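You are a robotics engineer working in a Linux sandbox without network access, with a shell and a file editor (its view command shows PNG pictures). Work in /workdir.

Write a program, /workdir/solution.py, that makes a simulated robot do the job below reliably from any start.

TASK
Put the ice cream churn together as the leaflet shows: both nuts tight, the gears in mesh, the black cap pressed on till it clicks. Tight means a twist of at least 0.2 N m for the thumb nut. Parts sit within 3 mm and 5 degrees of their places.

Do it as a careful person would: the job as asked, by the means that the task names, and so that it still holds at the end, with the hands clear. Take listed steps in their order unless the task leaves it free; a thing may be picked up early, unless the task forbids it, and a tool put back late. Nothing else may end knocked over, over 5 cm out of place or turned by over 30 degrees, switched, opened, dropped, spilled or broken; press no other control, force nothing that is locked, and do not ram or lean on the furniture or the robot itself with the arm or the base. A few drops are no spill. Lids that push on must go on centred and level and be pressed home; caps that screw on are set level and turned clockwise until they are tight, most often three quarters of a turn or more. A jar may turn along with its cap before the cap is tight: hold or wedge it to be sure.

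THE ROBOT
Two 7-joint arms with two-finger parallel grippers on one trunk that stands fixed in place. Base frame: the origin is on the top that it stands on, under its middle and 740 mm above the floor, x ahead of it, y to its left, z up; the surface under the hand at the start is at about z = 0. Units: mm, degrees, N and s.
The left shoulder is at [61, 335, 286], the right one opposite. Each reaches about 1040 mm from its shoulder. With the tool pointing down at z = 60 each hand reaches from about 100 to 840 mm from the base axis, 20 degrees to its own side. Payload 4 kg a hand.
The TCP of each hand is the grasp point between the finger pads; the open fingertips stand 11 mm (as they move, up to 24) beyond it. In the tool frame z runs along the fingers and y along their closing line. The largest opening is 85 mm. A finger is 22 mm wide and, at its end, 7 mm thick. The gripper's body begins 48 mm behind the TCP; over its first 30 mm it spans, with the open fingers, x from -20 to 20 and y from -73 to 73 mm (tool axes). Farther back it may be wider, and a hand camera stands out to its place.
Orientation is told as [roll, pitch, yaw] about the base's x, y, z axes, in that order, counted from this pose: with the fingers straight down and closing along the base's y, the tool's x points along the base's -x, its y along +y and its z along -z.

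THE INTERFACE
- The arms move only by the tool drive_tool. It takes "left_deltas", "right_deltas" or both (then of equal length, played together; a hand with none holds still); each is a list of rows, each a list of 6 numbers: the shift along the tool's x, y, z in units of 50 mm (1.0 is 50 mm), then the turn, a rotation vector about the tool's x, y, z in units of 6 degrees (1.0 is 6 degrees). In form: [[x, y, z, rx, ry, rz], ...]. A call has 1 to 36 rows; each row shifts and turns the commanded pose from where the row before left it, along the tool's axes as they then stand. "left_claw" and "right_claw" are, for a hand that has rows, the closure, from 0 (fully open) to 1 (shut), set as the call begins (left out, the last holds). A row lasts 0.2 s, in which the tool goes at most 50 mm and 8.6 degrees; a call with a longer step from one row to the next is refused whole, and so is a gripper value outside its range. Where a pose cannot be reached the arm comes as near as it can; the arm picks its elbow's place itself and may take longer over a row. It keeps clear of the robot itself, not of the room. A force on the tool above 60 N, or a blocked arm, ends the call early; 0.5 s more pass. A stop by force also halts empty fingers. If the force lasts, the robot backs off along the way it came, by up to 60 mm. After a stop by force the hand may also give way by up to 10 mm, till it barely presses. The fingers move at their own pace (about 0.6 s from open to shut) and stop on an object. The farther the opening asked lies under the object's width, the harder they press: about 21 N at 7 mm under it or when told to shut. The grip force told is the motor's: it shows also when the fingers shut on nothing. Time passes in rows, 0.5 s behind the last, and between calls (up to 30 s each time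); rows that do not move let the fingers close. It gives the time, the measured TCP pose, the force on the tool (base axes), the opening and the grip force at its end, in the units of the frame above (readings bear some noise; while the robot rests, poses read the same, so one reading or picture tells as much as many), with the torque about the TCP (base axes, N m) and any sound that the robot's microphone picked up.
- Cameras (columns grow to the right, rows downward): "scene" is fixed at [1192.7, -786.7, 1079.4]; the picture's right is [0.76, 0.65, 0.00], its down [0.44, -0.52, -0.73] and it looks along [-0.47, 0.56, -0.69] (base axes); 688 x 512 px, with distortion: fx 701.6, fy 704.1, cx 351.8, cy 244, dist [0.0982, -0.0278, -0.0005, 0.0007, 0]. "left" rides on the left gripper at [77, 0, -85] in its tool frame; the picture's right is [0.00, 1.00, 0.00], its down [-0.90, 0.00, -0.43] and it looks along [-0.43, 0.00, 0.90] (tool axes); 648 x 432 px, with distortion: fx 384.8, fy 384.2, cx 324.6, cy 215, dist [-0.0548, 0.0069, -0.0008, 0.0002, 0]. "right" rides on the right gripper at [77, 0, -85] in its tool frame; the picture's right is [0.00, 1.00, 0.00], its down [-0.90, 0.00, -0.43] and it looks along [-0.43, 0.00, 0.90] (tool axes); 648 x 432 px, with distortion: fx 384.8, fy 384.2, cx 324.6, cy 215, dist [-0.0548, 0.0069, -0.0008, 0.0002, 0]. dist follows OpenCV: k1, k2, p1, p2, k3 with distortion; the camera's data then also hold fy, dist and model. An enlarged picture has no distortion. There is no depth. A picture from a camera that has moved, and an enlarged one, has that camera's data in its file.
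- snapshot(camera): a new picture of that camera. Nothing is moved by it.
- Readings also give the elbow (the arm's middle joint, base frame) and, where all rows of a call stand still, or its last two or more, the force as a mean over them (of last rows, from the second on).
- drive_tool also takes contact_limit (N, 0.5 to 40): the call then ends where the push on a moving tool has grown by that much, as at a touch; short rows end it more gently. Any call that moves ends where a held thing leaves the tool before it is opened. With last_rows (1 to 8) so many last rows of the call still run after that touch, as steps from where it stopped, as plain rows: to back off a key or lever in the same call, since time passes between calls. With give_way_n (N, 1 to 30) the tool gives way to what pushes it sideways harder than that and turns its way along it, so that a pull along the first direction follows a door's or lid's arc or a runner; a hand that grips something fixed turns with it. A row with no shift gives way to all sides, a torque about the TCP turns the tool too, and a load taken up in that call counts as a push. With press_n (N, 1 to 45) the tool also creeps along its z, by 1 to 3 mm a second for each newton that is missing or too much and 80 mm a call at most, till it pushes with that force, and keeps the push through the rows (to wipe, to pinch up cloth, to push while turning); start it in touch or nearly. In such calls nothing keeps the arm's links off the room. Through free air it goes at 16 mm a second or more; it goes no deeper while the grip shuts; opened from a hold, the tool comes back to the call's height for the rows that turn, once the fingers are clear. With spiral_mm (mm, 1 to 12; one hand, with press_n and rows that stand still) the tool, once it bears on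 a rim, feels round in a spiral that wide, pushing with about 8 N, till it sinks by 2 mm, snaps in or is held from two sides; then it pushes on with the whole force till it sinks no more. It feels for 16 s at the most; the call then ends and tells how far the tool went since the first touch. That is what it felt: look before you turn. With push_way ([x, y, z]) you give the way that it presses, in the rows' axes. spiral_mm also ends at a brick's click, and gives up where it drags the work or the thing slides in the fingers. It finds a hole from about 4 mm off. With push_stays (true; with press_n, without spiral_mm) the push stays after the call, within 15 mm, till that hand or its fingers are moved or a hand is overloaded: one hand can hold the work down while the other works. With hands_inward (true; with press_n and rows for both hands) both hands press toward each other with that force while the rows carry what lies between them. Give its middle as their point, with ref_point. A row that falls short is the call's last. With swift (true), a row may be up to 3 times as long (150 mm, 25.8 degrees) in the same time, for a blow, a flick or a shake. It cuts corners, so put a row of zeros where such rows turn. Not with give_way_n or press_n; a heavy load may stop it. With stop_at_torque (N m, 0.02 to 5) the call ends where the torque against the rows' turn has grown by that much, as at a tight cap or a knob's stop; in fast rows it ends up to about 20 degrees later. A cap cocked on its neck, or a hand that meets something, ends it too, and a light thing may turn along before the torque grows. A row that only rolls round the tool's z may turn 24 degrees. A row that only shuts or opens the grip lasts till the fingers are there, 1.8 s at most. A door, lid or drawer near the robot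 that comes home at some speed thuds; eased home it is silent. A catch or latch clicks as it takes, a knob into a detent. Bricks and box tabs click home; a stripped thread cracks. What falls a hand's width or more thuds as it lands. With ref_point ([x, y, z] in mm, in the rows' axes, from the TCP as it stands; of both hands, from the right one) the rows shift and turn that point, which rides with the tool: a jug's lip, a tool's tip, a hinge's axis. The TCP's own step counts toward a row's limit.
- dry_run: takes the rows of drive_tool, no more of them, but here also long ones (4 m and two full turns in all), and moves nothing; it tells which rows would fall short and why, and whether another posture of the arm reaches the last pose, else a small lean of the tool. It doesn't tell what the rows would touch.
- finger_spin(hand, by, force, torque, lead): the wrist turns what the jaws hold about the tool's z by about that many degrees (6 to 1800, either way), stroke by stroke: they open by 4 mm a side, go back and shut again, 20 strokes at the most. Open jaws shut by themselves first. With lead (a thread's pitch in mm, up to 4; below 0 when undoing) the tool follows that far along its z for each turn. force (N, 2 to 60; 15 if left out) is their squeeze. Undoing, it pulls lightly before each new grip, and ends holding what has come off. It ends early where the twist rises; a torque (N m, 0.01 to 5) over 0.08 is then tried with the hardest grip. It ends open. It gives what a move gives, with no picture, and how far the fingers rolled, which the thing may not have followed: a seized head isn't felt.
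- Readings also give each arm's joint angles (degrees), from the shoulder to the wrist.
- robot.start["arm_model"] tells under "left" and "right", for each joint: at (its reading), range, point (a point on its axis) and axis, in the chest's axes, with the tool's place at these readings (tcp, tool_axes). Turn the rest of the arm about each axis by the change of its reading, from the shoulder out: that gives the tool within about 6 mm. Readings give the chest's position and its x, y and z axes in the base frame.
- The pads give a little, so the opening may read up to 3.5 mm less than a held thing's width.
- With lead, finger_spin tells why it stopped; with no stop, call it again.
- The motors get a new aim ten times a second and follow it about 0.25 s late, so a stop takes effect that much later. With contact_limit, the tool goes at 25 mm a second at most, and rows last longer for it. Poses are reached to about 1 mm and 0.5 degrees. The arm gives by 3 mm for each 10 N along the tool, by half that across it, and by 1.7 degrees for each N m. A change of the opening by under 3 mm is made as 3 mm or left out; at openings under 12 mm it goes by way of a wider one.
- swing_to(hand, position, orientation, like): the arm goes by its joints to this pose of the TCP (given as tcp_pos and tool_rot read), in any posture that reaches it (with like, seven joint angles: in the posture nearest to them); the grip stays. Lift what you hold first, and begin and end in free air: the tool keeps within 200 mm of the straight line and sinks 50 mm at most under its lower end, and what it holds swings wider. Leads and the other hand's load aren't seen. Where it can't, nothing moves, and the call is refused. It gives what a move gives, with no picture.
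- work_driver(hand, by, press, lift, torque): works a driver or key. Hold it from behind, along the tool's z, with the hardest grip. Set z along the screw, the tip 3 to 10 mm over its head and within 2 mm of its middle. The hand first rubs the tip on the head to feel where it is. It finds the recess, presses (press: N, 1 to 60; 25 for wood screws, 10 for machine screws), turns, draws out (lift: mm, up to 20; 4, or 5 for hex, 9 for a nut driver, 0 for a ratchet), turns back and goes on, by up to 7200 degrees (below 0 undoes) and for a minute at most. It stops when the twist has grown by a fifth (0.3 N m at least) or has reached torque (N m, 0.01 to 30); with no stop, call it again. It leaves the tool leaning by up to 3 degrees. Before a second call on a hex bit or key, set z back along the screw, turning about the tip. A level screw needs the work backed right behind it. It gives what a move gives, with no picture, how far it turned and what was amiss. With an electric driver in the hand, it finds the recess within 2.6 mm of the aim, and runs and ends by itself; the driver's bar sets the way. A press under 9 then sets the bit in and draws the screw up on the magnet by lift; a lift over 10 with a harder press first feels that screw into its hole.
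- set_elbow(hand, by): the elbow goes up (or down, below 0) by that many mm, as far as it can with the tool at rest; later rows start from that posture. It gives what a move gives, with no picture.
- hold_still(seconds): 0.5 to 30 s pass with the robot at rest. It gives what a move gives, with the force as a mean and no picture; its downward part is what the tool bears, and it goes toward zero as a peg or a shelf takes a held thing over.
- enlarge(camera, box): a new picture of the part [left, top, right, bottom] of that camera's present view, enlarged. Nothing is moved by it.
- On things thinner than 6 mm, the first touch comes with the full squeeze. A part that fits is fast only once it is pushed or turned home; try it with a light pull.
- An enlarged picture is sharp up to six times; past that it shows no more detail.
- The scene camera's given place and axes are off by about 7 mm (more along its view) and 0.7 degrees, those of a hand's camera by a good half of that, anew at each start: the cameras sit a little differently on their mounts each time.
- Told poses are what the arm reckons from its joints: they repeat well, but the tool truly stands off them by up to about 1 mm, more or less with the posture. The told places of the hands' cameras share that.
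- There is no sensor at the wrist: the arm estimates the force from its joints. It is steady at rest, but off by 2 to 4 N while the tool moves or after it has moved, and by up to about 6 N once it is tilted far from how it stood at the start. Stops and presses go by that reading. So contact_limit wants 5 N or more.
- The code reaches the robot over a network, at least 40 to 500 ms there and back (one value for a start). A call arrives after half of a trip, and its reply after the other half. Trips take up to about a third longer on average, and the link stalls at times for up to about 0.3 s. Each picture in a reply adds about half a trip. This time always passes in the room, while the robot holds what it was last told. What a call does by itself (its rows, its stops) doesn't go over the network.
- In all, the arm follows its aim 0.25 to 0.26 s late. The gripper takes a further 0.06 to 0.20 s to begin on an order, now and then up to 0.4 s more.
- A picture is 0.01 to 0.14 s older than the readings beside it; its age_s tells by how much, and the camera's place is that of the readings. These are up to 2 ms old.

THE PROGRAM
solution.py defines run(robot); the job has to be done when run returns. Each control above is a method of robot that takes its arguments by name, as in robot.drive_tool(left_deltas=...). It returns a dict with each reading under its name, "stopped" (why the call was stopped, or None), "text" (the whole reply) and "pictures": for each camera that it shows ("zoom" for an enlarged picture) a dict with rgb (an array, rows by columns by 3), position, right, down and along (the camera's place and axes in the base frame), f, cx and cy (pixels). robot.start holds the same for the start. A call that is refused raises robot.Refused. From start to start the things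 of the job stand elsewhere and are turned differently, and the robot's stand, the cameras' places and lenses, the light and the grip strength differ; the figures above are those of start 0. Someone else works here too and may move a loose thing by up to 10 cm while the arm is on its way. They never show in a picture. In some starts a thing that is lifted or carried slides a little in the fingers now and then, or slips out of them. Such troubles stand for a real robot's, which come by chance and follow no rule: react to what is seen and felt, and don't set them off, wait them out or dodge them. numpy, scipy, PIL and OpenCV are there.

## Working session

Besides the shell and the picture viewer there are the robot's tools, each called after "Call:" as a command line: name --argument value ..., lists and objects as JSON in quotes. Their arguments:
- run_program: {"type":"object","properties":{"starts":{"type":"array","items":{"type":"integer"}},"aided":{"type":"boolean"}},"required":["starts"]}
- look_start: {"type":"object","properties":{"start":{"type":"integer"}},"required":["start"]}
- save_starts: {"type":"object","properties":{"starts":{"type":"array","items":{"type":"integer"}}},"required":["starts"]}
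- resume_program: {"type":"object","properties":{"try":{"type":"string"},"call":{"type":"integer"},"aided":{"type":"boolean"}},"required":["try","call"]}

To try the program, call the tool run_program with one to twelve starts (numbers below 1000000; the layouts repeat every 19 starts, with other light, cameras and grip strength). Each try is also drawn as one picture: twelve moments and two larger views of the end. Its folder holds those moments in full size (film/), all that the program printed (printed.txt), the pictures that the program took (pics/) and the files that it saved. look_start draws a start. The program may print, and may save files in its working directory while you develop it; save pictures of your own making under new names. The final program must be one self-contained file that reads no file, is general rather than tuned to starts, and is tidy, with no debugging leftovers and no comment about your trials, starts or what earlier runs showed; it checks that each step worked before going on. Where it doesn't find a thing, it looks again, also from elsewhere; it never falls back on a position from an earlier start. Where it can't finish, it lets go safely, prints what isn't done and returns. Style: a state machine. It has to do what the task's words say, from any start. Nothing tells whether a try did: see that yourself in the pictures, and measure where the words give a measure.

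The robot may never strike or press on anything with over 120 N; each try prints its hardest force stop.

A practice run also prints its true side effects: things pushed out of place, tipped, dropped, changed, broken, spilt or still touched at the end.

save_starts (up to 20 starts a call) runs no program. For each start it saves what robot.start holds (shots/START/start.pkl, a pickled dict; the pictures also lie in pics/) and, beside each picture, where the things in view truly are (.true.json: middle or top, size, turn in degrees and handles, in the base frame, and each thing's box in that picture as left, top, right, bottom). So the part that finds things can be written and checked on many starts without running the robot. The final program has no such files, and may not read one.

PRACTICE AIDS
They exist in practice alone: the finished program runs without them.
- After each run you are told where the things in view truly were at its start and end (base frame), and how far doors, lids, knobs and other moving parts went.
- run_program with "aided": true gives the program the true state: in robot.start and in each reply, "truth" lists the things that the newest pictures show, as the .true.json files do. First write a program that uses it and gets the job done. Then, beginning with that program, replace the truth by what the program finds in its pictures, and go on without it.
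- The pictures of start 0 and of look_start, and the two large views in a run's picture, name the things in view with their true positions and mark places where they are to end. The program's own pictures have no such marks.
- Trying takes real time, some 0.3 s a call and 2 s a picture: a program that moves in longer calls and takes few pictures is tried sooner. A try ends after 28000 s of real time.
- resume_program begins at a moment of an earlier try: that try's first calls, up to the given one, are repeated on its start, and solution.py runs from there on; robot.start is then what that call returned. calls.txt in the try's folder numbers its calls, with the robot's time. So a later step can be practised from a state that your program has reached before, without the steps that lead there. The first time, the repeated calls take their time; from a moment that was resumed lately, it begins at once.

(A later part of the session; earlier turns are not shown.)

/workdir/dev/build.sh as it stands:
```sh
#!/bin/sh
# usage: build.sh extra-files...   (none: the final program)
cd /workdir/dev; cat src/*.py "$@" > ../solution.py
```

```bash
cd /workdir/dev; ./build.sh; python3 -c "
import ast,sys
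src=open('/workdir/solution.py').read(); ast.parse(src); print(len(src.splitlines()))
import importlib.util,time
t=time.time()
spec=importlib.util.spec_from_file_location('s','/workdir/solution.py'); m=importlib.util.module_from_spec(spec); spec.loader.exec_module(m); print(time.time()-t)
"; head -30 /workdir/solution.py; grep -n "open(" /workdir/solution.py
```

```text
2230
1.8516077995300293
"""Assembles the ice cream churn as its leaflet shows. Units: mm, degrees, N."""
import collections
import contextlib
import functools
import itertools
import math

import cv2
import numpy as np
from scipy.spatial import cKDTree
from scipy.spatial.transform import Rotation

# ---------------------------------------------------------------- geometry

X, Y, Z = np.eye(3)


def unit(v):
    v = np.asarray(v, float)
    return v / max(np.linalg.norm(v), 1e-12)


def turn(axis, degrees):
    return cv2.Rodrigues(unit(axis) * np.radians(degrees))[0]


def turn_vector(rotation):
    """The rotation vector of a rotation matrix, in degrees."""
    return Rotation.from_matrix(rotation).as_rotvec(degrees=True)
```

Call:
run_program --starts '[200,201,202,203,204,205,206,207,208,209,210,211]'

```text
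start 200: the program ran to its end; ended at 1289 s after 422 calls; force stops 0; side effects: none; picture: runs/019_start200/film.png
truly, at the start (base frame, mm): steel canister middle [474.0, -334.0, 69.0], turned -60.0 degrees; freezer block middle [630.0, -111.0, 64.0], turned 83.0 degrees; freezer block middle [596.0, -219.0, 64.0], turned 92.0 degrees; freezer block middle [465.0, -115.0, 64.0], turned 90.0 degrees; freezer block middle [415.0, -194.0, 64.0], turned -104.0 degrees; churn paddle middle [445.0, 310.0, 94.0], turned 90.0 degrees; white canister lid middle [610.0, -313.0, 25.0], turned 86.0 degrees; red bridge middle [530.0, 221.0, 36.0], turned 0.0 degrees; small gear middle [349.0, 378.0, 12.0], turned 88.0 degrees; crank gear middle [554.0, 323.0, 31.0], turned -141.0 degrees; thumb nut middle [654.0, 68.0, 19.0], turned 66.0 degrees; thumb nut middle [636.0, 479.0, 8.0], turned -26.0 degrees; pin cap middle [679.0, 211.0, 20.0], turned 69.0 degrees; churn pail middle [500.0, 45.0, 95.0], turned 90.0 degrees; ice cream churn leaflet middle [247.0, 6.0, 133.0], turned 91.0 degrees; ice cream churn board middle [530.0, 45.0, 17.0], turned 90.0 degrees
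truly, at the end (base frame, mm): steel canister middle [500.0, 44.0, 79.0], turned -30.0 degrees; freezer block middle [541.0, 86.0, 74.0], turned 45.0 degrees; freezer block middle [460.0, 6.0, 74.0], turned -134.0 degrees; freezer block middle [460.0, 84.0, 74.0], turned 135.0 degrees; freezer block middle [542.0, 5.0, 74.0], turned -45.0 degrees; white canister lid middle [500.0, 45.0, 143.0], turned 120.0 degrees; red bridge middle [479.0, 46.0, 176.0], turned 90.0 degrees; small gear middle [500.0, 45.0, 181.0], turned 60.0 degrees; crank gear middle [458.0, 46.0, 191.0], turned -175.0 degrees; thumb nut middle [500.0, 133.0, 178.0], turned 35.0 degrees; thumb nut middle [500.0, -43.0, 178.0], turned -62.0 degrees; pin cap middle [458.0, 46.0, 190.0], turned 26.0 degrees; yellow t-shirt middle [222.0, -559.0, 33.0], its own corners (two of the hem, then the upper outer ends) [[237.0, -515.0, 1.0], [241.0, -570.0, 1.0], [241.0, -658.0, 1.0], [170.0, -514.0, 1.0]], the middle of its top edge [220.0, -589.0, 57.0], 19% lying open
The churn is put together.

start 201: the program ran to its end; ended at 1049 s after 360 calls; force stops 0; side effects: none; picture: runs/019_start201/film.png
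truly, at the start (base frame, mm): steel canister middle [510.0, -420.0, 69.0], turned 1.0 degrees; freezer block middle [605.0, -205.0, 64.0], turned -90.0 degrees; freezer block middle [605.0, -293.0, 64.0], turned 90.0 degrees; freezer block middle [465.0, -215.0, 64.0], turned 90.0 degrees; freezer block middle [398.0, -329.0, 64.0], turned -45.0 degrees; churn paddle middle [445.0, 210.0, 94.0], turned 90.0 degrees; white canister lid middle [646.0, -402.0, 25.0], turned 63.0 degrees; red bridge middle [530.0, 121.0, 36.0], turned 0.0 degrees; small gear middle [665.0, 292.0, 22.0], turned 82.0 degrees; crank gear middle [430.0, 308.0, 31.0], turned 116.0 degrees; thumb nut middle [641.0, 20.0, 19.0], turned -112.0 degrees; thumb nut middle [481.0, 218.0, 19.0], turned -9.0 degrees; pin cap middle [387.0, 107.0, 20.0], turned 126.0 degrees; churn pail middle [500.0, -55.0, 95.0], turned 90.0 degrees; ice cream churn leaflet middle [217.0, -25.0, 133.0], turned 91.0 degrees; ice cream churn board middle [530.0, -55.0, 17.0], turned 90.0 degrees
truly, at the end (base frame, mm): steel canister middle [502.0, -57.0, 79.0], turned 28.0 degrees; freezer block middle [542.0, -18.0, 74.0], turned 43.0 degrees; freezer block middle [461.0, -95.0, 74.0], turned -137.0 degrees; freezer block middle [462.0, -16.0, 74.0], turned 135.0 degrees; freezer block middle [540.0, -98.0, 74.0], turned -47.0 degrees; white canister lid middle [501.0, -57.0, 143.0], turned 107.0 degrees; red bridge middle [480.0, -56.0, 176.0], turned 88.0 degrees; small gear middle [501.0, -58.0, 181.0], turned 59.0 degrees; crank gear middle [459.0, -55.0, 191.0], turned 74.0 degrees; thumb nut middle [498.0, -145.0, 178.0], turned -149.0 degrees; thumb nut middle [505.0, 31.0, 178.0], turned -60.0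 degrees; pin cap middle [459.0, -55.0, 190.0], turned 111.0 degrees; yellow t-shirt middle [222.0, -659.0, 33.0], its own corners (two of the hem, then the upper outer ends) [[237.0, -615.0, 1.0], [241.0, -670.0, 1.0], [241.0, -758.0, 1.0], [170.0, -614.0, 1.0]], the middle of its top edge [220.0, -689.0, 57.0], 19% lying open
The churn is put together.

start 202: the program ran to its end; ended at 1186 s after 379 calls; force stops 0; side effects: none; picture: runs/019_start202/film.png
truly, at the start (base frame, mm): steel canister middle [515.0, -331.0, 69.0], turned -29.0 degrees; freezer block middle [655.0, -105.0, 64.0], turned -90.0 degrees; freezer block middle [641.0, -197.0, 64.0], turned -103.0 degrees; freezer block middle [515.0, -115.0, 64.0], turned 90.0 degrees; freezer block middle [515.0, -183.0, 64.0], turned -90.0 degrees; churn paddle middle [495.0, 310.0, 94.0], turned 90.0 degrees; white canister lid middle [652.0, -331.0, 25.0], turned 126.0 degrees; red bridge middle [580.0, 221.0, 36.0], turned 0.0 degrees; small gear middle [700.0, 397.0, 22.0], turned -165.0 degrees; crank gear middle [581.0, 328.0, 31.0], turned -55.0 degrees; thumb nut middle [719.0, 347.0, 19.0], turned -146.0 degrees; thumb nut middle [535.0, 459.0, 12.0], turned -5.0 degrees; pin cap middle [468.0, 307.0, 20.0], turned -28.0 degrees; churn pail middle [550.0, 45.0, 95.0], turned 90.0 degrees; ice cream churn leaflet middle [290.0, 6.0, 133.0], turned 86.0 degrees; ice cream churn board middle [580.0, 45.0, 17.0], turned 90.0 degrees
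truly, at the end (base frame, mm): steel canister middle [551.0, 44.0, 79.0], turned -1.0 degrees; freezer block middle [592.0, 82.0, 74.0], turned 45.0 degrees; freezer block middle [512.0, 3.0, 74.0], turned -135.0 degrees; freezer block middle [511.0, 85.0, 74.0], turned 135.0 degrees; freezer block middle [591.0, 4.0, 74.0], turned -46.0 degrees; churn paddle middle [552.0, 44.0, 108.0], turned 60.0 degrees; white canister lid middle [551.0, 44.0, 143.0], turned 172.0 degrees; red bridge middle [529.0, 45.0, 176.0], turned 90.0 degrees; small gear middle [552.0, 44.0, 181.0], turned 148.0 degrees; crank gear middle [508.0, 45.0, 191.0], turned -67.0 degrees; thumb nut middle [552.0, 132.0, 178.0], turned 178.0 degrees; thumb nut middle [550.0, -44.0, 178.0], turned -11.0 degrees; pin cap middle [508.0, 45.0, 190.0], turned -79.0 degrees; yellow t-shirt middle [272.0, -559.0, 33.0], its own corners (two of the hem, then the upper outer ends) [[287.0, -515.0, 1.0], [291.0, -570.0, 1.0], [291.0, -658.0, 1.0], [220.0, -514.0, 1.0]], the middle of its top edge [270.0, -589.0, 57.0], 19% lying open
The churn is put together.

start 203: the program ran to its end; ended at 1093 s after 374 calls; force stops 0; side effects: none; picture: runs/019_start203/film.png
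truly, at the start (base frame, mm): steel canister middle [245.0, -241.0, 69.0], turned -106.0 degrees; freezer block middle [492.0, -178.0, 64.0], turned -118.0 degrees; freezer block middle [433.0, -211.0, 64.0], turned 45.0 degrees; freezer block middle [374.0, -47.0, 64.0], turned -137.0 degrees; freezer block middle [341.0, -104.0, 64.0], turned -135.0 degrees; churn paddle middle [675.0, 258.0, 94.0], turned 45.0 degrees; white canister lid middle [374.0, -334.0, 25.0], turned 113.0 degrees; red bridge middle [672.0, 135.0, 36.0], turned -45.0 degrees; small gear middle [817.0, 89.0, 22.0], turned 78.0 degrees; crank gear middle [901.0, 162.0, 31.0], turned 106.0 degrees; thumb nut middle [704.0, 393.0, 10.0], turned -61.0 degrees; thumb nut middle [760.0, 315.0, 19.0], turned 132.0 degrees; pin cap middle [665.0, 293.0, 20.0], turned 132.0 degrees; ice cream churn leaflet middle [396.0, 293.0, 133.0], turned 49.0 degrees; churn pail middle [527.0, 32.0, 95.0], turned 45.0 degrees; ice cream churn board middle [548.0, 11.0, 17.0], turned 45.0 degrees
truly, at the end (base frame, mm): steel canister middle [527.0, 31.0, 79.0], turned -67.0 degrees; freezer block middle [582.0, 31.0, 74.0], turned 0.0 degrees; freezer block middle [527.0, 89.0, 74.0], turned 90.0 degrees; freezer block middle [470.0, 31.0, 74.0], turned -180.0 degrees; freezer block middle [528.0, -25.0, 74.0], turned -90.0 degrees; white canister lid middle [527.0, 31.0, 143.0], turned 143.0 degrees; red bridge middle [513.0, 48.0, 176.0], turned 44.0 degrees; small gear middle [528.0, 32.0, 181.0], turned 109.0 degrees; crank gear middle [498.0, 63.0, 191.0], turned 91.0 degrees; thumb nut middle [589.0, 94.0, 178.0], turned -145.0 degrees; thumb nut middle [465.0, -30.0, 178.0], turned 62.0 degrees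; pin cap middle [498.0, 63.0, 190.0], turned 108.0 degrees; ice cream churn leaflet middle [396.0, 293.0, 133.0], turned 49.0 degrees
The churn is put together.

start 204: the program ran to its end; ended at 1173 s after 383 calls; force stops 0; side effects: none; picture: runs/019_start204/film.png
truly, at the start (base frame, mm): steel canister middle [686.0, -219.0, 69.0], turned 135.0 degrees; freezer block middle [643.0, 0.0, 64.0], turned -45.0 degrees; freezer block middle [665.0, -60.0, 64.0], turned -48.0 degrees; freezer block middle [504.0, -125.0, 64.0], turned 149.0 degrees; freezer block middle [557.0, -170.0, 64.0], turned -39.0 degrees; churn paddle middle [237.0, 180.0, 94.0], turned 135.0 degrees; white canister lid middle [780.0, -164.0, 25.0], turned 49.0 degrees; red bridge middle [360.0, 177.0, 36.0], turned 45.0 degrees; small gear middle [308.0, 327.0, 22.0], turned -43.0 degrees; crank gear middle [305.0, 244.0, 31.0], turned -139.0 degrees; thumb nut middle [282.0, 399.0, 19.0], turned -42.0 degrees; thumb nut middle [239.0, 105.0, 19.0], turned 160.0 degrees; pin cap middle [192.0, 145.0, 20.0], turned -93.0 degrees; ice cream churn leaflet middle [251.0, -154.0, 133.0], turned 144.0 degrees; churn pail middle [463.0, 32.0, 95.0], turned 135.0 degrees; ice cream churn board middle [484.0, 53.0, 17.0], turned 135.0 degrees
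truly, at the end (base frame, mm): steel canister middle [462.0, 31.0, 79.0], turned 167.0 degrees; freezer block middle [461.0, 88.0, 74.0], turned 93.0 degrees; freezer block middle [463.0, -24.0, 74.0], turned -88.0 degrees; freezer block middle [406.0, 29.0, 74.0], turned -177.0 degrees; freezer block middle [518.0, 32.0, 74.0], turned 1.0 degrees; churn paddle middle [462.0, 31.0, 108.0], turned 105.0 degrees; white canister lid middle [462.0, 30.0, 143.0], turned 82.0 degrees; red bridge middle [446.0, 15.0, 176.0], turned 136.0 degrees; small gear middle [462.0, 30.0, 181.0], turned -78.0 degrees; crank gear middle [431.0, 0.0, 191.0], turned -176.0 degrees; thumb nut middle [525.0, -30.0, 178.0], turned -146.0 degrees; thumb nut middle [398.0, 91.0, 178.0], turned 126.0 degrees; pin cap middle [431.0, 0.0, 190.0], turned -48.0 degrees
The churn is put together.

start 205: the program ran to its end; ended at 1340 s after 465 calls; force stops 0; side effects: none; picture: runs/019_start205/film.png
truly, at the start (base frame, mm): steel canister middle [231.0, -209.0, 69.0], turned 164.0 degrees; freezer block middle [495.0, -148.0, 64.0], turned -135.0 degrees; freezer block middle [433.0, -211.0, 64.0], turned 45.0 degrees; freezer block middle [389.0, -57.0, 64.0], turned 45.0 degrees; freezer block middle [273.0, -94.0, 64.0], turned 18.0 degrees; churn paddle middle [675.0, 258.0, 94.0], turned 45.0 degrees; white canister lid middle [349.0, -368.0, 21.0], turned 63.0 degrees; red bridge middle [672.0, 135.0, 36.0], turned -45.0 degrees; small gear middle [832.0, 337.0, 12.0], turned -49.0 degrees; crank gear middle [716.0, 207.0, 31.0], turned 134.0 degrees; thumb nut middle [712.0, -6.0, 19.0], turned -26.0 degrees; thumb nut middle [606.0, 258.0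, 19.0], turned -148.0 degrees; pin cap middle [716.0, 367.0, 20.0], turned -132.0 degrees; ice cream churn leaflet middle [355.0, 275.0, 133.0], turned 60.0 degrees; churn pail middle [527.0, 32.0, 95.0], turned 45.0 degrees; ice cream churn board middle [548.0, 11.0, 17.0], turned 45.0 degrees
truly, at the end (base frame, mm): steel canister middle [527.0, 32.0, 79.0], turned -150.0 degrees; freezer block middle [529.0, -24.0, 74.0], turned -90.0 degrees; freezer block middle [582.0, 32.0, 74.0], turned 0.0 degrees; freezer block middle [471.0, 33.0, 74.0], turned -180.0 degrees; freezer block middle [526.0, 89.0, 74.0], turned 90.0 degrees; white canister lid middle [527.0, 33.0, 143.0], turned -165.0 degrees; red bridge middle [513.0, 48.0, 176.0], turned 45.0 degrees; small gear middle [528.0, 32.0, 181.0], turned 15.0 degrees; crank gear middle [498.0, 63.0, 191.0], turned 93.0 degrees; thumb nut middle [589.0, 95.0, 178.0], turned -85.0 degrees; thumb nut middle [465.0, -30.0, 178.0], turned 154.0 degrees; pin cap middle [497.0, 63.0, 190.0], turned -167.0 degrees; ice cream churn leaflet middle [355.0, 275.0, 133.0], turned 60.0 degrees
approach: the canister has been moved
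approach: the lid isn't where it was
The churn is put together.

start 206: the program ran to its end; ended at 1192 s after 398 calls; force stops 0; side effects: none; picture: runs/019_start206/film.png
truly, at the start (base frame, mm): steel canister middle [452.0, -345.0, 69.0], turned -136.0 degrees; freezer block middle [621.0, -156.0, 64.0], turned -93.0 degrees; freezer block middle [605.0, -243.0, 64.0], turned 90.0 degrees; freezer block middle [465.0, -165.0, 64.0], turned 90.0 degrees; freezer block middle [410.0, -233.0, 64.0], turned 106.0 degrees; churn paddle middle [445.0, 260.0, 94.0], turned 90.0 degrees; white canister lid middle [620.0, -389.0, 25.0], turned 5.0 degrees; red bridge middle [530.0, 171.0, 36.0], turned 0.0 degrees; small gear middle [519.0, 286.0, 22.0], turned 82.0 degrees; crank gear middle [689.0, 311.0, 29.0], turned 107.0 degrees; thumb nut middle [667.0, 431.0, 8.0], turned 24.0 degrees; thumb nut middle [400.0, 298.0, 19.0], turned -70.0 degrees; pin cap middle [580.0, 249.0, 20.0], turned 4.0 degrees; churn pail middle [500.0, -5.0, 95.0], turned 90.0 degrees; ice cream churn leaflet middle [220.0, -25.0, 133.0], turned 83.0 degrees; ice cream churn board middle [530.0, -5.0, 17.0], turned 90.0 degrees
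truly, at the end (base frame, mm): steel canister middle [499.0, -5.0, 79.0], turned -91.0 degrees; freezer block middle [539.0, -44.0, 74.0], turned -46.0 degrees; freezer block middle [539.0, 34.0, 74.0], turned 44.0 degrees; freezer block middle [459.0, -44.0, 74.0], turned -136.0 degrees; freezer block middle [460.0, 35.0, 74.0], turned 134.0 degrees; churn paddle middle [499.0, -5.0, 108.0], turned 60.0 degrees; white canister lid middle [499.0, -5.0, 143.0], turned 52.0 degrees; red bridge middle [479.0, -4.0, 176.0], turned 90.0 degrees; small gear middle [500.0, -6.0, 181.0], turned 56.0 degrees; crank gear middle [458.0, -4.0, 191.0], turned 76.0 degrees; thumb nut middle [501.0, 83.0, 178.0], turned -59.0 degrees; thumb nut middle [499.0, -93.0, 178.0], turned -131.0 degrees; pin cap middle [458.0, -4.0, 190.0], turned 4.0 degrees; yellow t-shirt middle [222.0, -609.0, 33.0], its own corners (two of the hem, then the upper outer ends) [[237.0, -565.0, 1.0], [241.0, -620.0, 1.0], [241.0, -708.0, 1.0], [170.0, -564.0, 1.0]], the middle of its top edge [220.0, -639.0, 57.0], 19% lying open
approach: the canister has been moved
The churn is put together.

start 207: the program ran to its end; ended at 1412 s after 441 calls; force stops 0; side effects: none; picture: runs/019_start207/film.png
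truly, at the start (base frame, mm): steel canister middle [552.0, -369.0, 69.0], turned 174.0 degrees; freezer block middle [662.0, -180.0, 64.0], turned 75.0 degrees; freezer block middle [655.0, -243.0, 64.0], turned 90.0 degrees; freezer block middle [454.0, -142.0, 64.0], turned -95.0 degrees; freezer block middle [515.0, -233.0, 64.0], turned -90.0 degrees; churn paddle middle [495.0, 260.0, 94.0], turned 90.0 degrees; white canister lid middle [678.0, -338.0, 25.0], turned -149.0 degrees; red bridge middle [580.0, 171.0, 36.0], turned 0.0 degrees; small gear middle [431.0, 227.0, 22.0], turned -148.0 degrees; crank gear middle [495.0, 370.0, 31.0], turned -79.0 degrees; thumb nut middle [722.0, 165.0, 19.0], turned -133.0 degrees; thumb nut middle [528.0, 249.0, 19.0], turned 84.0 degrees; pin cap middle [437.0, 291.0, 20.0], turned 67.0 degrees; ice cream churn leaflet middle [250.0, 16.0, 133.0], turned 78.0 degrees; churn pail middle [550.0, -5.0, 95.0], turned 90.0 degrees; ice cream churn board middle [580.0, -5.0, 17.0], turned 90.0 degrees
truly, at the end (base frame, mm): steel canister middle [549.0, -5.0, 79.0], turned -144.0 degrees; freezer block middle [591.0, 33.0, 74.0], turned 45.0 degrees; freezer block middle [511.0, 34.0, 74.0], turned 134.0 degrees; freezer block middle [510.0, -43.0, 74.0], turned -135.0 degrees; freezer block middle [591.0, -46.0, 74.0], turned -46.0 degrees; churn paddle middle [550.0, -5.0, 108.0], turned 60.0 degrees; white canister lid middle [549.0, -5.0, 143.0], turned -166.0 degrees; red bridge middle [529.0, -4.0, 176.0], turned 90.0 degrees; small gear middle [550.0, -5.0, 181.0], turned -121.0 degrees; crank gear middle [507.0, -4.0, 191.0], turned -115.0 degrees; thumb nut middle [550.0, -93.0, 178.0], turned -176.0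 degrees; thumb nut middle [551.0, 83.0, 178.0], turned 50.0 degrees; pin cap middle [508.0, -4.0, 190.0], turned 36.0 degrees; yellow t-shirt middle [272.0, -609.0, 33.0], its own corners (two of the hem, then the upper outer ends) [[287.0, -565.0, 1.0], [291.0, -620.0, 1.0], [291.0, -708.0, 1.0], [220.0, -564.0, 1.0]], the middle of its top edge [270.0, -639.0, 57.0], 19% lying open
approach: the freezer block has been moved
approach: the paddle isn't where it was
approach: the lid isn't where it was
survey: not every part could be found
The churn is put together.

start 208: the program ran to its end; ended at 1118 s after 351 calls; force stops 0; side effects: none; picture: runs/019_start208/film.png
truly, at the start (base frame, mm): steel canister middle [425.0, -374.0, 69.0], turned 160.0 degrees; freezer block middle [555.0, -155.0, 64.0], turned -90.0 degrees; freezer block middle [563.0, -255.0, 64.0], turned 71.0 degrees; freezer block middle [430.0, -170.0, 64.0], turned -88.0 degrees; freezer block middle [415.0, -233.0, 64.0], turned -90.0 degrees; churn paddle middle [395.0, 260.0, 94.0], turned 90.0 degrees; white canister lid middle [568.0, -436.0, 19.0], turned -53.0 degrees; red bridge middle [480.0, 171.0, 36.0], turned 0.0 degrees; small gear middle [355.0, 404.0, 17.0], turned 166.0 degrees; crank gear middle [462.0, 264.0, 31.0], turned -25.0 degrees; thumb nut middle [627.0, 191.0, 19.0], turned -70.0 degrees; thumb nut middle [345.0, 286.0, 19.0], turned 75.0 degrees; pin cap middle [606.0, 296.0, 20.0], turned 22.0 degrees; churn pail middle [450.0, -5.0, 95.0], turned 90.0 degrees; ice cream churn leaflet middle [167.0, -47.0, 133.0], turned 87.0 degrees; ice cream churn board middle [480.0, -5.0, 17.0], turned 90.0 degrees
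truly, at the end (base frame, mm): steel canister middle [450.0, -4.0, 79.0], turned -173.0 degrees; freezer block middle [410.0, -44.0, 74.0], turned -135.0 degrees; freezer block middle [412.0, 37.0, 74.0], turned 135.0 degrees; freezer block middle [490.0, 36.0, 74.0], turned 45.0 degrees; freezer block middle [492.0, -43.0, 74.0], turned -45.0 degrees; churn paddle middle [450.0, -4.0, 108.0], turned 60.0 degrees; white canister lid middle [450.0, -4.0, 143.0], turned 22.0 degrees; red bridge middle [429.0, -5.0, 176.0], turned 90.0 degrees; small gear middle [450.0, -3.0, 181.0], turned 65.0 degrees; crank gear middle [407.0, -5.0, 191.0], turned -66.0 degrees; thumb nut middle [450.0, 83.0, 178.0], turned -115.0 degrees; thumb nut middle [450.0, -93.0, 178.0], turned 4.0 degrees; pin cap middle [407.0, -5.0, 190.0], turned -31.0 degrees; yellow t-shirt middle [172.0, -609.0, 33.0], its own corners (two of the hem, then the upper outer ends) [[187.0, -565.0, 1.0], [191.0, -620.0, 1.0], [191.0, -708.0, 1.0], [120.0, -564.0, 1.0]], the middle of its top edge [170.0, -639.0, 57.0], 19% lying open
The churn is put together.

start 209: the program ran to its end; ended at 1086 s after 352 calls; force stops 0; side effects: none; picture: runs/019_start209/film.png
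truly, at the start (base frame, mm): steel canister middle [448.0, -375.0, 65.0], turned -102.0 degrees; freezer block middle [605.0, -105.0, 64.0], turned -90.0 degrees; freezer block middle [605.0, -193.0, 64.0], turned 90.0 degrees; freezer block middle [465.0, -115.0, 64.0], turned 90.0 degrees; freezer block middle [465.0, -183.0, 64.0], turned -90.0 degrees; churn paddle middle [445.0, 310.0, 94.0], turned 90.0 degrees; white canister lid middle [559.0, -295.0, 25.0], turned -84.0 degrees; red bridge middle [530.0, 221.0, 36.0], turned 0.0 degrees; small gear middle [673.0, 455.0, 17.0], turned 172.0 degrees; crank gear middle [695.0, 102.0, 28.0], turned -95.0 degrees; thumb nut middle [662.0, 214.0, 19.0], turned -30.0 degrees; thumb nut middle [497.0, 334.0, 19.0], turned -36.0 degrees; pin cap middle [397.0, 360.0, 20.0], turned 130.0 degrees; ice cream churn leaflet middle [236.0, 71.0, 133.0], turned 86.0 degrees; churn pail middle [500.0, 45.0, 95.0], turned 90.0 degrees; ice cream churn board middle [530.0, 45.0, 17.0], turned 90.0 degrees
truly, at the end (base frame, mm): steel canister middle [500.0, 45.0, 79.0], turned -37.0 degrees; freezer block middle [539.0, 85.0, 74.0], turned 45.0 degrees; freezer block middle [459.0, 7.0, 74.0], turned -135.0 degrees; freezer block middle [461.0, 86.0, 74.0], turned 135.0 degrees; freezer block middle [540.0, 6.0, 74.0], turned -45.0 degrees; churn paddle middle [500.0, 45.0, 108.0], turned 60.0 degrees; white canister lid middle [500.0, 46.0, 143.0], turned -53.0 degrees; red bridge middle [478.0, 46.0, 176.0], turned 90.0 degrees; small gear middle [500.0, 46.0, 181.0], turned 59.0 degrees; crank gear middle [457.0, 46.0, 191.0], turned -66.0 degrees; thumb nut middle [500.0, 133.0, 178.0], turned -72.0 degrees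; thumb nut middle [500.0, -43.0, 178.0], turned -102.0 degrees; pin cap middle [457.0, 46.0, 190.0], turned 71.0 degrees; yellow t-shirt middle [222.0, -559.0, 33.0], its own corners (two of the hem, then the upper outer ends) [[237.0, -515.0, 1.0], [241.0, -570.0, 1.0], [241.0, -658.0, 1.0], [170.0, -514.0, 1.0]], the middle of its top edge [220.0, -589.0, 57.0], 19% lying open
The churn is put together.

start 210: the program ran to its end; ended at 1192 s after 390 calls; force stops 0; side effects: none; picture: runs/019_start210/film.png
truly, at the start (base frame, mm): steel canister middle [538.0, -373.0, 66.0], turned 58.0 degrees; freezer block middle [655.0, -105.0, 64.0], turned -90.0 degrees; freezer block middle [655.0, -193.0, 64.0], turned 90.0 degrees; freezer block middle [515.0, -115.0, 64.0], turned 90.0 degrees; freezer block middle [490.0, -227.0, 64.0], turned 175.0 degrees; churn paddle middle [495.0, 310.0, 94.0], turned 90.0 degrees; white canister lid middle [683.0, -298.0, 25.0], turned -141.0 degrees; red bridge middle [580.0, 221.0, 36.0], turned 0.0 degrees; small gear middle [717.0, 296.0, 22.0], turned -90.0 degrees; crank gear middle [556.0, 348.0, 31.0], turned 95.0 degrees; thumb nut middle [739.0, 404.0, 10.0], turned -154.0 degrees; thumb nut middle [641.0, 459.0, 12.0], turned 4.0 degrees; pin cap middle [439.0, 307.0, 20.0], turned 118.0 degrees; ice cream churn leaflet middle [279.0, 16.0, 133.0], turned 83.0 degrees; churn pail middle [550.0, 45.0, 95.0], turned 90.0 degrees; ice cream churn board middle [580.0, 45.0, 17.0], turned 90.0 degrees
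truly, at the end (base frame, mm): steel canister middle [551.0, 45.0, 79.0], turned 120.0 degrees; freezer block middle [590.0, 85.0, 74.0], turned 45.0 degrees; freezer block middle [591.0, 6.0, 74.0], turned -45.0 degrees; freezer block middle [509.0, 84.0, 74.0], turned 135.0 degrees; freezer block middle [510.0, 4.0, 74.0], turned -135.0 degrees; white canister lid middle [550.0, 46.0, 143.0], turned -113.0 degrees; red bridge middle [529.0, 46.0, 176.0], turned 90.0 degrees; small gear middle [550.0, 45.0, 181.0], turned -122.0 degrees; crank gear middle [507.0, 47.0, 191.0], turned 64.0 degrees; thumb nut middle [550.0, -43.0, 178.0], turned -2.0 degrees; thumb nut middle [550.0, 133.0, 178.0], turned 131.0 degrees; pin cap middle [507.0, 46.0, 190.0], turned 93.0 degrees; yellow t-shirt middle [272.0, -559.0, 33.0], its own corners (two of the hem, then the upper outer ends) [[287.0, -515.0, 1.0], [291.0, -570.0, 1.0], [291.0, -658.0, 1.0], [220.0, -514.0, 1.0]], the middle of its top edge [270.0, -589.0, 57.0], 19% lying open
The churn is put together.

start 211: the program ran to its end; ended at 1349 s after 445 calls; force stops 0; side effects: none; picture: runs/019_start211/film.png
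truly, at the start (base frame, mm): steel canister middle [480.0, -292.0, 69.0], turned -15.0 degrees; freezer block middle [655.0, -105.0, 64.0], turned -90.0 degrees; freezer block middle [676.0, -214.0, 64.0], turned -106.0 degrees; freezer block middle [515.0, -115.0, 64.0], turned 90.0 degrees; freezer block middle [515.0, -183.0, 64.0], turned -90.0 degrees; churn paddle middle [495.0, 310.0, 94.0], turned 90.0 degrees; white canister lid middle [705.0, -322.0, 25.0], turned -86.0 degrees; red bridge middle [580.0, 221.0, 36.0], turned 0.0 degrees; small gear middle [760.0, 206.0, 12.0], turned -125.0 degrees; crank gear middle [727.0, 428.0, 31.0], turned 165.0 degrees; thumb nut middle [672.0, 61.0, 19.0], turned 136.0 degrees; thumb nut middle [722.0, 352.0, 19.0], turned -98.0 degrees; pin cap middle [550.0, 278.0, 20.0], turned 100.0 degrees; churn pail middle [550.0, 45.0, 95.0], turned 90.0 degrees; ice cream churn leaflet middle [301.0, -61.0, 133.0], turned 86.0 degrees; ice cream churn board middle [580.0, 45.0, 17.0], turned 90.0 degrees
truly, at the end (base frame, mm): steel canister middle [551.0, 44.0, 79.0], turned 15.0 degrees; freezer block middle [591.0, 3.0, 74.0], turned -46.0 degrees; freezer block middle [511.0, 5.0, 74.0], turned -134.0 degrees; freezer block middle [510.0, 83.0, 74.0], turned 135.0 degrees; freezer block middle [589.0, 84.0, 74.0], turned 45.0 degrees; churn paddle middle [551.0, 44.0, 108.0], turned 60.0 degrees; white canister lid middle [551.0, 45.0, 143.0], turned -45.0 degrees; red bridge middle [530.0, 46.0, 176.0], turned 90.0 degrees; small gear middle [551.0, 44.0, 181.0], turned 60.0 degrees; crank gear middle [508.0, 46.0, 191.0], turned 123.0 degrees; thumb nut middle [550.0, 133.0, 178.0], turned 106.0 degrees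; thumb nut middle [550.0, -43.0, 178.0], turned -161.0 degrees; pin cap middle [508.0, 46.0, 190.0], turned 62.0 degrees; yellow t-shirt middle [272.0, -559.0, 33.0], its own corners (two of the hem, then the upper outer ends) [[287.0, -515.0, 1.0], [291.0, -570.0, 1.0], [291.0, -658.0, 1.0], [220.0, -514.0, 1.0]], the middle of its top edge [270.0, -589.0, 57.0], 19% lying open
approach: the canister has been moved
grasp: the freezer block slipped out of the fingers
The churn is put together.
```

View /workdir/runs/019_start211/film.png

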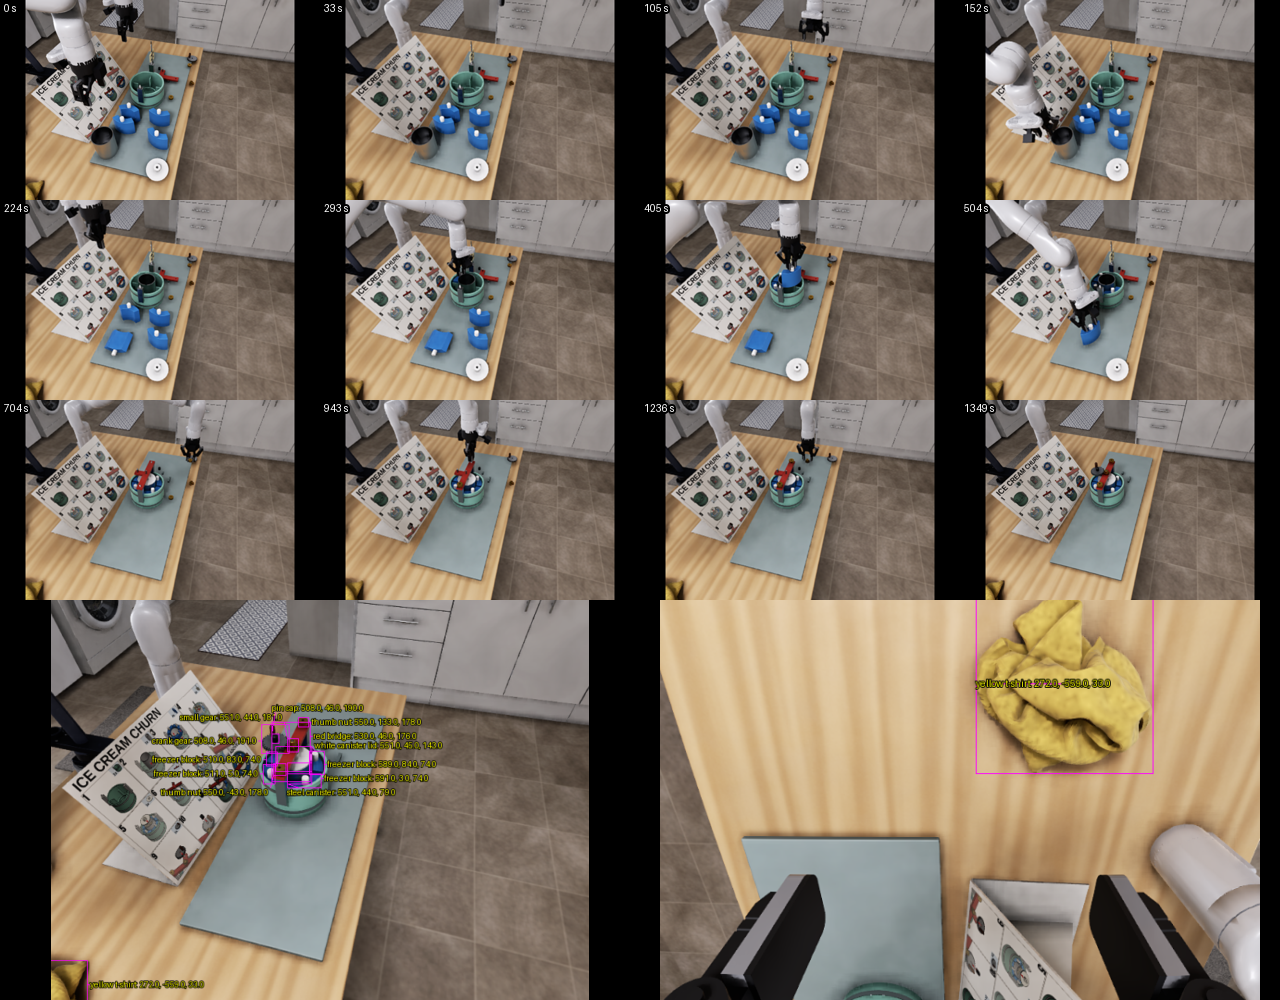

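```bash
cd /workdir/runs; ls 019_start207 | head; head -20 019_start207/calls.txt; grep -c . 019_start207/calls.txt; grep -n "finger_spin" 019_start207/calls.txt | head -12; cat 019_start207/printed.txt
```

```text
calls.txt
film
film.png
pics
printed.txt
solution.py
1 1.1 s drive_tool
2 2.3 s drive_tool
3 10.4 s drive_tool
4 11.8 s drive_tool
5 13.9 s drive_tool
6 15.9 s set_elbow
7 16.9 s drive_tool
8 17.1 s enlarge
9 17.7 s enlarge
10 19.2 s drive_tool
11 20.4 s drive_tool
12 20.8 s enlarge
13 23.3 s drive_tool
14 23.8 s snapshot
15 33.2 s drive_tool
16 33.5 s snapshot
17 41.4 s drive_tool
18 41.8 s snapshot
19 49.5 s drive_tool
20 49.8 s snapshot
441
338:338 913.2 s finger_spin
340:340 972.7 s finger_spin
342:342 1031.4 s finger_spin
344:344 1045.0 s finger_spin
365:365 1143.0 s finger_spin
367:367 1203.2 s finger_spin
369:369 1263.2 s finger_spin
371:371 1279.8 s finger_spin
approach: the freezer block has been moved
approach: the paddle isn't where it was
approach: the lid isn't where it was
survey: not every part could be found
The churn is put together.
```

```bash
cd /workdir/runs; cp /workdir/solution.py /workdir/dev/final_019.py; for d in 01[01]_start* 00[89]_start*; do [ -f $d/log.txt ] && echo "$d snapstate=$(grep -c 'STATE snap_cap' $d/log.txt) $(grep -n "heard" $d/log.txt | grep -i "snap\|click" | sed 's/.*drive_tool//' | cut -c1-260 | tr '\n' '|')"; done | cut -c1-420 | tail -26
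```

```text
011_start21 snapstate=0 
011_start22 snapstate=0  {'left_deltas': 5, 'press_n': 25.0, 'push_way': [0.0052359638314195805, 0.005235892058122897, 0.9999725846827563]} [458.5, -53.5, 204.2] [0.0, 0.0, 177.6] [-4.1, 5.4, 19.2] 14.7 j [70.4, -41.0]  {'heard': 'snap'}|
011_start26 snapstate=0  {'left_deltas': 5, 'press_n': 25.0, 'push_way': [-0.005235963831419579, -0.006981164600572739, 0.9999619232868697]} [507.4, 96.3, 209.3] [0.7, 0.3, -136.1] [-5.6, 2.8, 25.4] 14.7 j [65.5, -63.8]  {'heard': 'snap'}|
011_start27 snapstate=0  {'left_deltas': 5, 'press_n': 25.0, 'push_way': [0.0034906514152237326, 0.0017453177327606357, 0.9999923845803576]} [507.0, 45.0, 207.3] [-0.1, 0.2, 137.8] [-6.3, 7.1, 22.2] 14.8 j [68.7, 17.7]  {'heard': 'snap'}|
011_start30 snapstate=0  {'left_deltas': 5, 'press_n': 25.0, 'push_way': [0.0, 0.003490651415223732, 0.9999939076577904]} [457.2, -54.5, 205.0] [-0.5, 0.2, 74.9] [-6.3, 4.3, 18.9] 14.9 j [71.5, 48.4]  {'heard': 'snap'}|
011_start31 snapstate=0  {'left_deltas': 5, 'press_n': 25.0, 'push_way': [0.0017453283658983086, -0.0034906460986589443, 0.9999923845803573]} [507.7, 44.4, 204.1] [0.0, 0.0, 91.2] [-8.7, 3.1, 23.3] 14.7 j [69.1, 46.3]  {'heard': 'snap'}|
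011_start32 snapstate=0  {'left_deltas': 5, 'press_n': 25.0, 'push_way': [-0.012217000835247169, 0.001745198111449739, 0.9999238466874081]} [497.5, 62.4, 205.7] [-0.1, 1.1, 126.3] [-7.7, 2.7, 21.1] 15.0 j [64.8, 23.8]  {'heard': 'snap'}|
011_start33 snapstate=0  {'right_deltas': 5, 'press_n': 25.0, 'push_way': [0.006981260297961553, 0.006981090169572636, 0.9999512620046523]} [433.1, 2.6, 204.7] [-0.5, 0.1, 176.4] [-3.8, -4.0, 17.7] 14.8 j [65.2, -55.0]  {'heard': 'snap'}|
011_start34 snapstate=0  {'left_deltas': 5, 'press_n': 25.0, 'push_way': [0.005235963831419579, 0.0017453044413689098, 0.9999847691815926]} [498.3, 63.2, 204.0] [-0.3, 0.0, 106.7] [-3.6, 1.9, 22.7] 14.8 j [66.9, 31.6]  {'heard': 'snap'}|
011_start36 snapstate=0  {'left_deltas': 5, 'press_n': 25.0, 'push_way': [0.004595220703523241, -0.0018634859053501018, 0.999987705607908]} [506.3, -4.9, 204.1] [-0.1, 0.3, 92.7] [-6.6, 4.6, 22.4] 14.8 j [70.9, 44.9]  {'heard': 'snap'}|
008_start11 snapstate=0 
008_start17 snapstate=0 
008_start4 snapstate=0 
008_start7 snapstate=0 
009_start0 snapstate=1  {'left_deltas': 5, 'press_n': 25.0, 'push_way': [0.0069812602979615525, 0.006981090169572636, 0.9999512620046522]} [458.1, 45.3, 204.3] [-0.4, 0.0, 121.1] [-1.0, 2.6, 19.8] 14.9 j [63.8, 19.0]  {'heard': 'snap'}|
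009_start1 snapstate=0 
009_start11 snapstate=0 
009_start13 snapstate=1  {'left_deltas': 5, 'press_n': 25.0, 'push_way': [0.0017453283658983086, -0.0034906460986589448, 0.9999923845803573]} [497.1, 63.0, 204.8] [-0.1, -0.4, 41.9] [-4.5, 4.3, 20.6] 14.4 j [67.3, 94.8]  {'heard': 'snap'}|
009_start14 snapstate=0 
009_start15 snapstate=0 
009_start17 snapstate=1  {'left_deltas': 7, 'contact_limit': 6.0} [509.1, -3.0, 208.7] [0.0, 0.5, 69.3] [0.4, -1.4, 0.4] 14.3 j [72.3, 66.4] stopped in row 6 (left hand): the force on the tool changed by as much as was asked; the commanded pose now lies on the row's line, as far alon|
009_start2 snapstate=1  {'left_deltas': 5, 'press_n': 25.0, 'push_way': [0.0017453283658983086, -1.0842021724855044e-19, 0.9999984769132877]} [505.5, 43.9, 202.1] [-0.2, 0.4, 144.9] [-4.4, 2.1, 18.4] 14.8 j [68.3, -9.6]  {'heard': 'snap'}|
009_start4 snapstate=0 
009_start7 snapstate=0 
009_start8 snapstate=0 
009_start9 snapstate=0 
```

```bash
cd /workdir/dev; sed -n 225,321p src/b_parts.py
```

```text
    """Rotations that lay a part on its side or lean it on something, with each spin about its axis, pointing every way."""
    return [turn(Z, yaw) @ turn(X, tilt) @ turn(Z, spin) for tilt in tilts for yaw in range(0, 360, 15) for spin in spins]


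def end_for_end(length):
    return pose((0, 0, length), turn(X, 180))


# The patch by which a part is first made out in a picture.
Spot = collections.namedtuple("Spot", "tint height radius")


class Kind:
    """What a part is, how it may lie and be held, and where it goes. Heights count from the pail's foot."""

    def __init__(self, name, shape, spot=None, usual=(), unusual=(), pinches=(), seat=0, entry=0, slant=30, rests=(0,),
                 push=8.0, wiggle=0.0, slack=2.0, play=lies((0,)), plain=0.42, twins=(), body=0, fallen_spot=None, mouth=None):
        self.name, self.shape, self.pinches = name, shape, pinches
        self.spot, self.fallen_spot = spot, fallen_spot or spot
        self.usual, self.unusual = usual, unusual  # the ways in which it may lie
        self.seat, self.entry = seat, entry  # its foot when home, and when it first meets what takes it
        self.slant = slant  # how far the tool may lean from its axis while it is put in
        self.rests = rests  # tilts at which it may be set down to be taken anew
        self.push, self.wiggle = push, wiggle  # the force that seats it, and a turn to try where it catches
        self.slack = slack  # how far over its seat it may rest before it is pressed or screwed home
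        self.hover = entry - seat + 15  # how far over its seat it is carried
        self.play = play  # turns about its foot that it may have taken on its seat
        self.plain = plain  # the share of its edges that a picture must bear out there
        self.twins = twins  # poses, in its own frame, in which it looks nearly the same
        self.body = body  # of a tall part, the length that looks alike from both ends
        self.mouth = mouth  # a dark opening: its frame, with z pointing inward, and its inner and outer radius

    def has_toppled(self, frame):
        return self.body > 0 and tilt_of(frame) > 40

    def twins_of(self, frame):
        return [frame @ twin for twin in [*self.twins, *[end_for_end(self.body)] * self.has_toppled(frame)]]

    def grips(self):
        tools, notes = zip(*(pinch.grips() for pinch in self.pinches))
        return np.concatenate(tools), *np.concatenate(notes).T

    def can_pinch(self, grip, width):
        """Whether the fingers of this grip meet nothing else of the part."""
        points, margin = transform(inverse(grip), self.shape.cloud), 2.0 if self.shape.radius > SMALL and width < 80 else 0.4
        return all(gripper_gap(points + (0, 0, back), min(width + extra, 85), 3) > least
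                   for extra, back, least in ((3, 0, 0.4), (9, 0, margin), (9, 15, margin)))


ROUND = range(0, 360, 15)
ANY_TILT = range(0, 181, 20)
CANISTER = Kind("canister", canister_shape(), Spot("dark", 105, 24), lies((0, 12), step=10), fallen((0,)),
                [Pinch(5, 91, 115, range(0, 360, 20), radius=39.6, cover=12, slant=30),
                 *(Pinch(84, low, low + 30, ROUND, cost=7.0, cover=12, slant=90) for low in (45, 82))], seat=10, entry=105,
                body=115, fallen_spot=Spot("grey", 42, 45), mouth=(end_for_end(115), 38.8, 42))
BLOCK = Kind("freezer block", block_shape(), Spot("blue", 55, 22), lies((0,), ROUND), fallen((0, 90, 180, 270)),
             [Pinch(17.6, 84, 103, (90, 270), (-4, 0), cover=12, slant=30), Pinch(17.6, 84, 103, ROUND, cost=3.0, cover=12)],
             seat=10, entry=125, slant=45, wiggle=1.5, body=83, fallen_spot=Spot("blue", 22, 36))
PADDLE = Kind("paddle", paddle_shape(), Spot("cream", 65, 20), lies((0,), range(0, 180, 15)),
              fallen((0,)) + fallen((60, 90, 120), (100, 75)),
              [Pinch(5.6, 145, 165, (0, 180)), Pinch(5.6, 145, 165, (90, 270), cost=2.5),
               Pinch(8, 122, 144, range(0, 360, 30), cost=3.0)], seat=15, entry=125, slant=60, rests=(),
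              play=lies((0, 1.5, 3), step=2), plain=0.3, body=120, fallen_spot=Spot("edges", 8, 35))
LID = Kind("lid", lid_shape(), Spot("white", 10, 35), lies((0, 12), step=10), lies((150, 180)),
           [Pinch(26, 11, 27, ROUND)], seat=118, entry=180, push=15.0, slack=4.0)
BRIDGE = Kind("bridge", bridge_shape(), Spot("red", 15, 28), lies((0,), range(0, 360, 6)), fallen((90, 180, 270), (90,)),
              [Pinch(70, 0, 10, (90, 270), (0, 21)), *(Pinch(28, 0, 10, (90, 270), (x, 0), cost=1.5) for x in (-30, 30))],
              seat=150, entry=180, play=lies((0,), (0, -4, 4)))
NUT = Kind("thumb nut", nut_shape(), Spot("brass", 9, 11), lies(ANY_TILT), (),
           [Pinch(25.1, 5, 15, range(15, 360, 30))], seat=160, entry=168, slant=0, rests=(0, 90, 100), slack=7.0,
           play=lies((0,), (0, 10, 20)), twins=spins_of((10, 20)))
GEAR = Kind("small gear", gear_shape(), Spot("brass", 9, 11), lies(ANY_TILT, (0, 15)), (),
            [Pinch(16, 9, 21, ROUND), Pinch(27.3, 0, 9, range(15, 360, 30), cost=1.0)],
            seat=160, entry=180, slant=15, rests=(0, 15, 30, 115), wiggle=6.0, twins=spins_of((30, 60)))
CRANK = Kind("crank gear", crank_shape(), Spot("grey", 6, 26), lies((0, 16), range(0, 360, 20)),
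             lies((140,), range(0, 360, 30)),
             [Pinch(63.8, 0, 9, range(6, 360, 12)), Pinch(12, 17, 37, ROUND, (20, 0), cost=1.5)],
             seat=160, entry=180, slant=15, wiggle=2.0, twins=spins_of(range(12, 360, 12)))
CAP = Kind("black cap", cap_shape(), Spot("black", 8, 7), lies((0, 20, 45, 70, 90, 110, 135, 160, 180)), (),
           [Pinch(15, 0, 14, ROUND)], seat=170, entry=180, slant=0, rests=(0, 90), push=25.0, slack=8.5,
           twins=[end_for_end(14), end_for_end(17)], mouth=(np.eye(4), 4.2, 7.5))
LEAFLET_ORDER = [CANISTER, BLOCK, BLOCK, BLOCK, BLOCK, PADDLE, LID, BRIDGE, NUT, NUT, GEAR, CRANK, CAP]
PAIL = Kind("pail", pail_shape(), Spot("green", 65, 70), lies((0,), range(0, 180, 8)), twins=spins_of((-8, -4, 4, 8)))
BOARD = Kind("board", board_shape())
STAND = Kind("stand", stand_shape())
LEAFLET = Kind("leaflet", leaflet_shape())


class Thing:
    """One thing in the room; its frame is None while its place is unknown."""

    def __init__(self, kind, frame=None):
        self.kind, self.shape, self.frame = kind, kind.shape, frame
        self.home = False

    def middle(self):
        return transform(self.frame, self.shape.middle)
```

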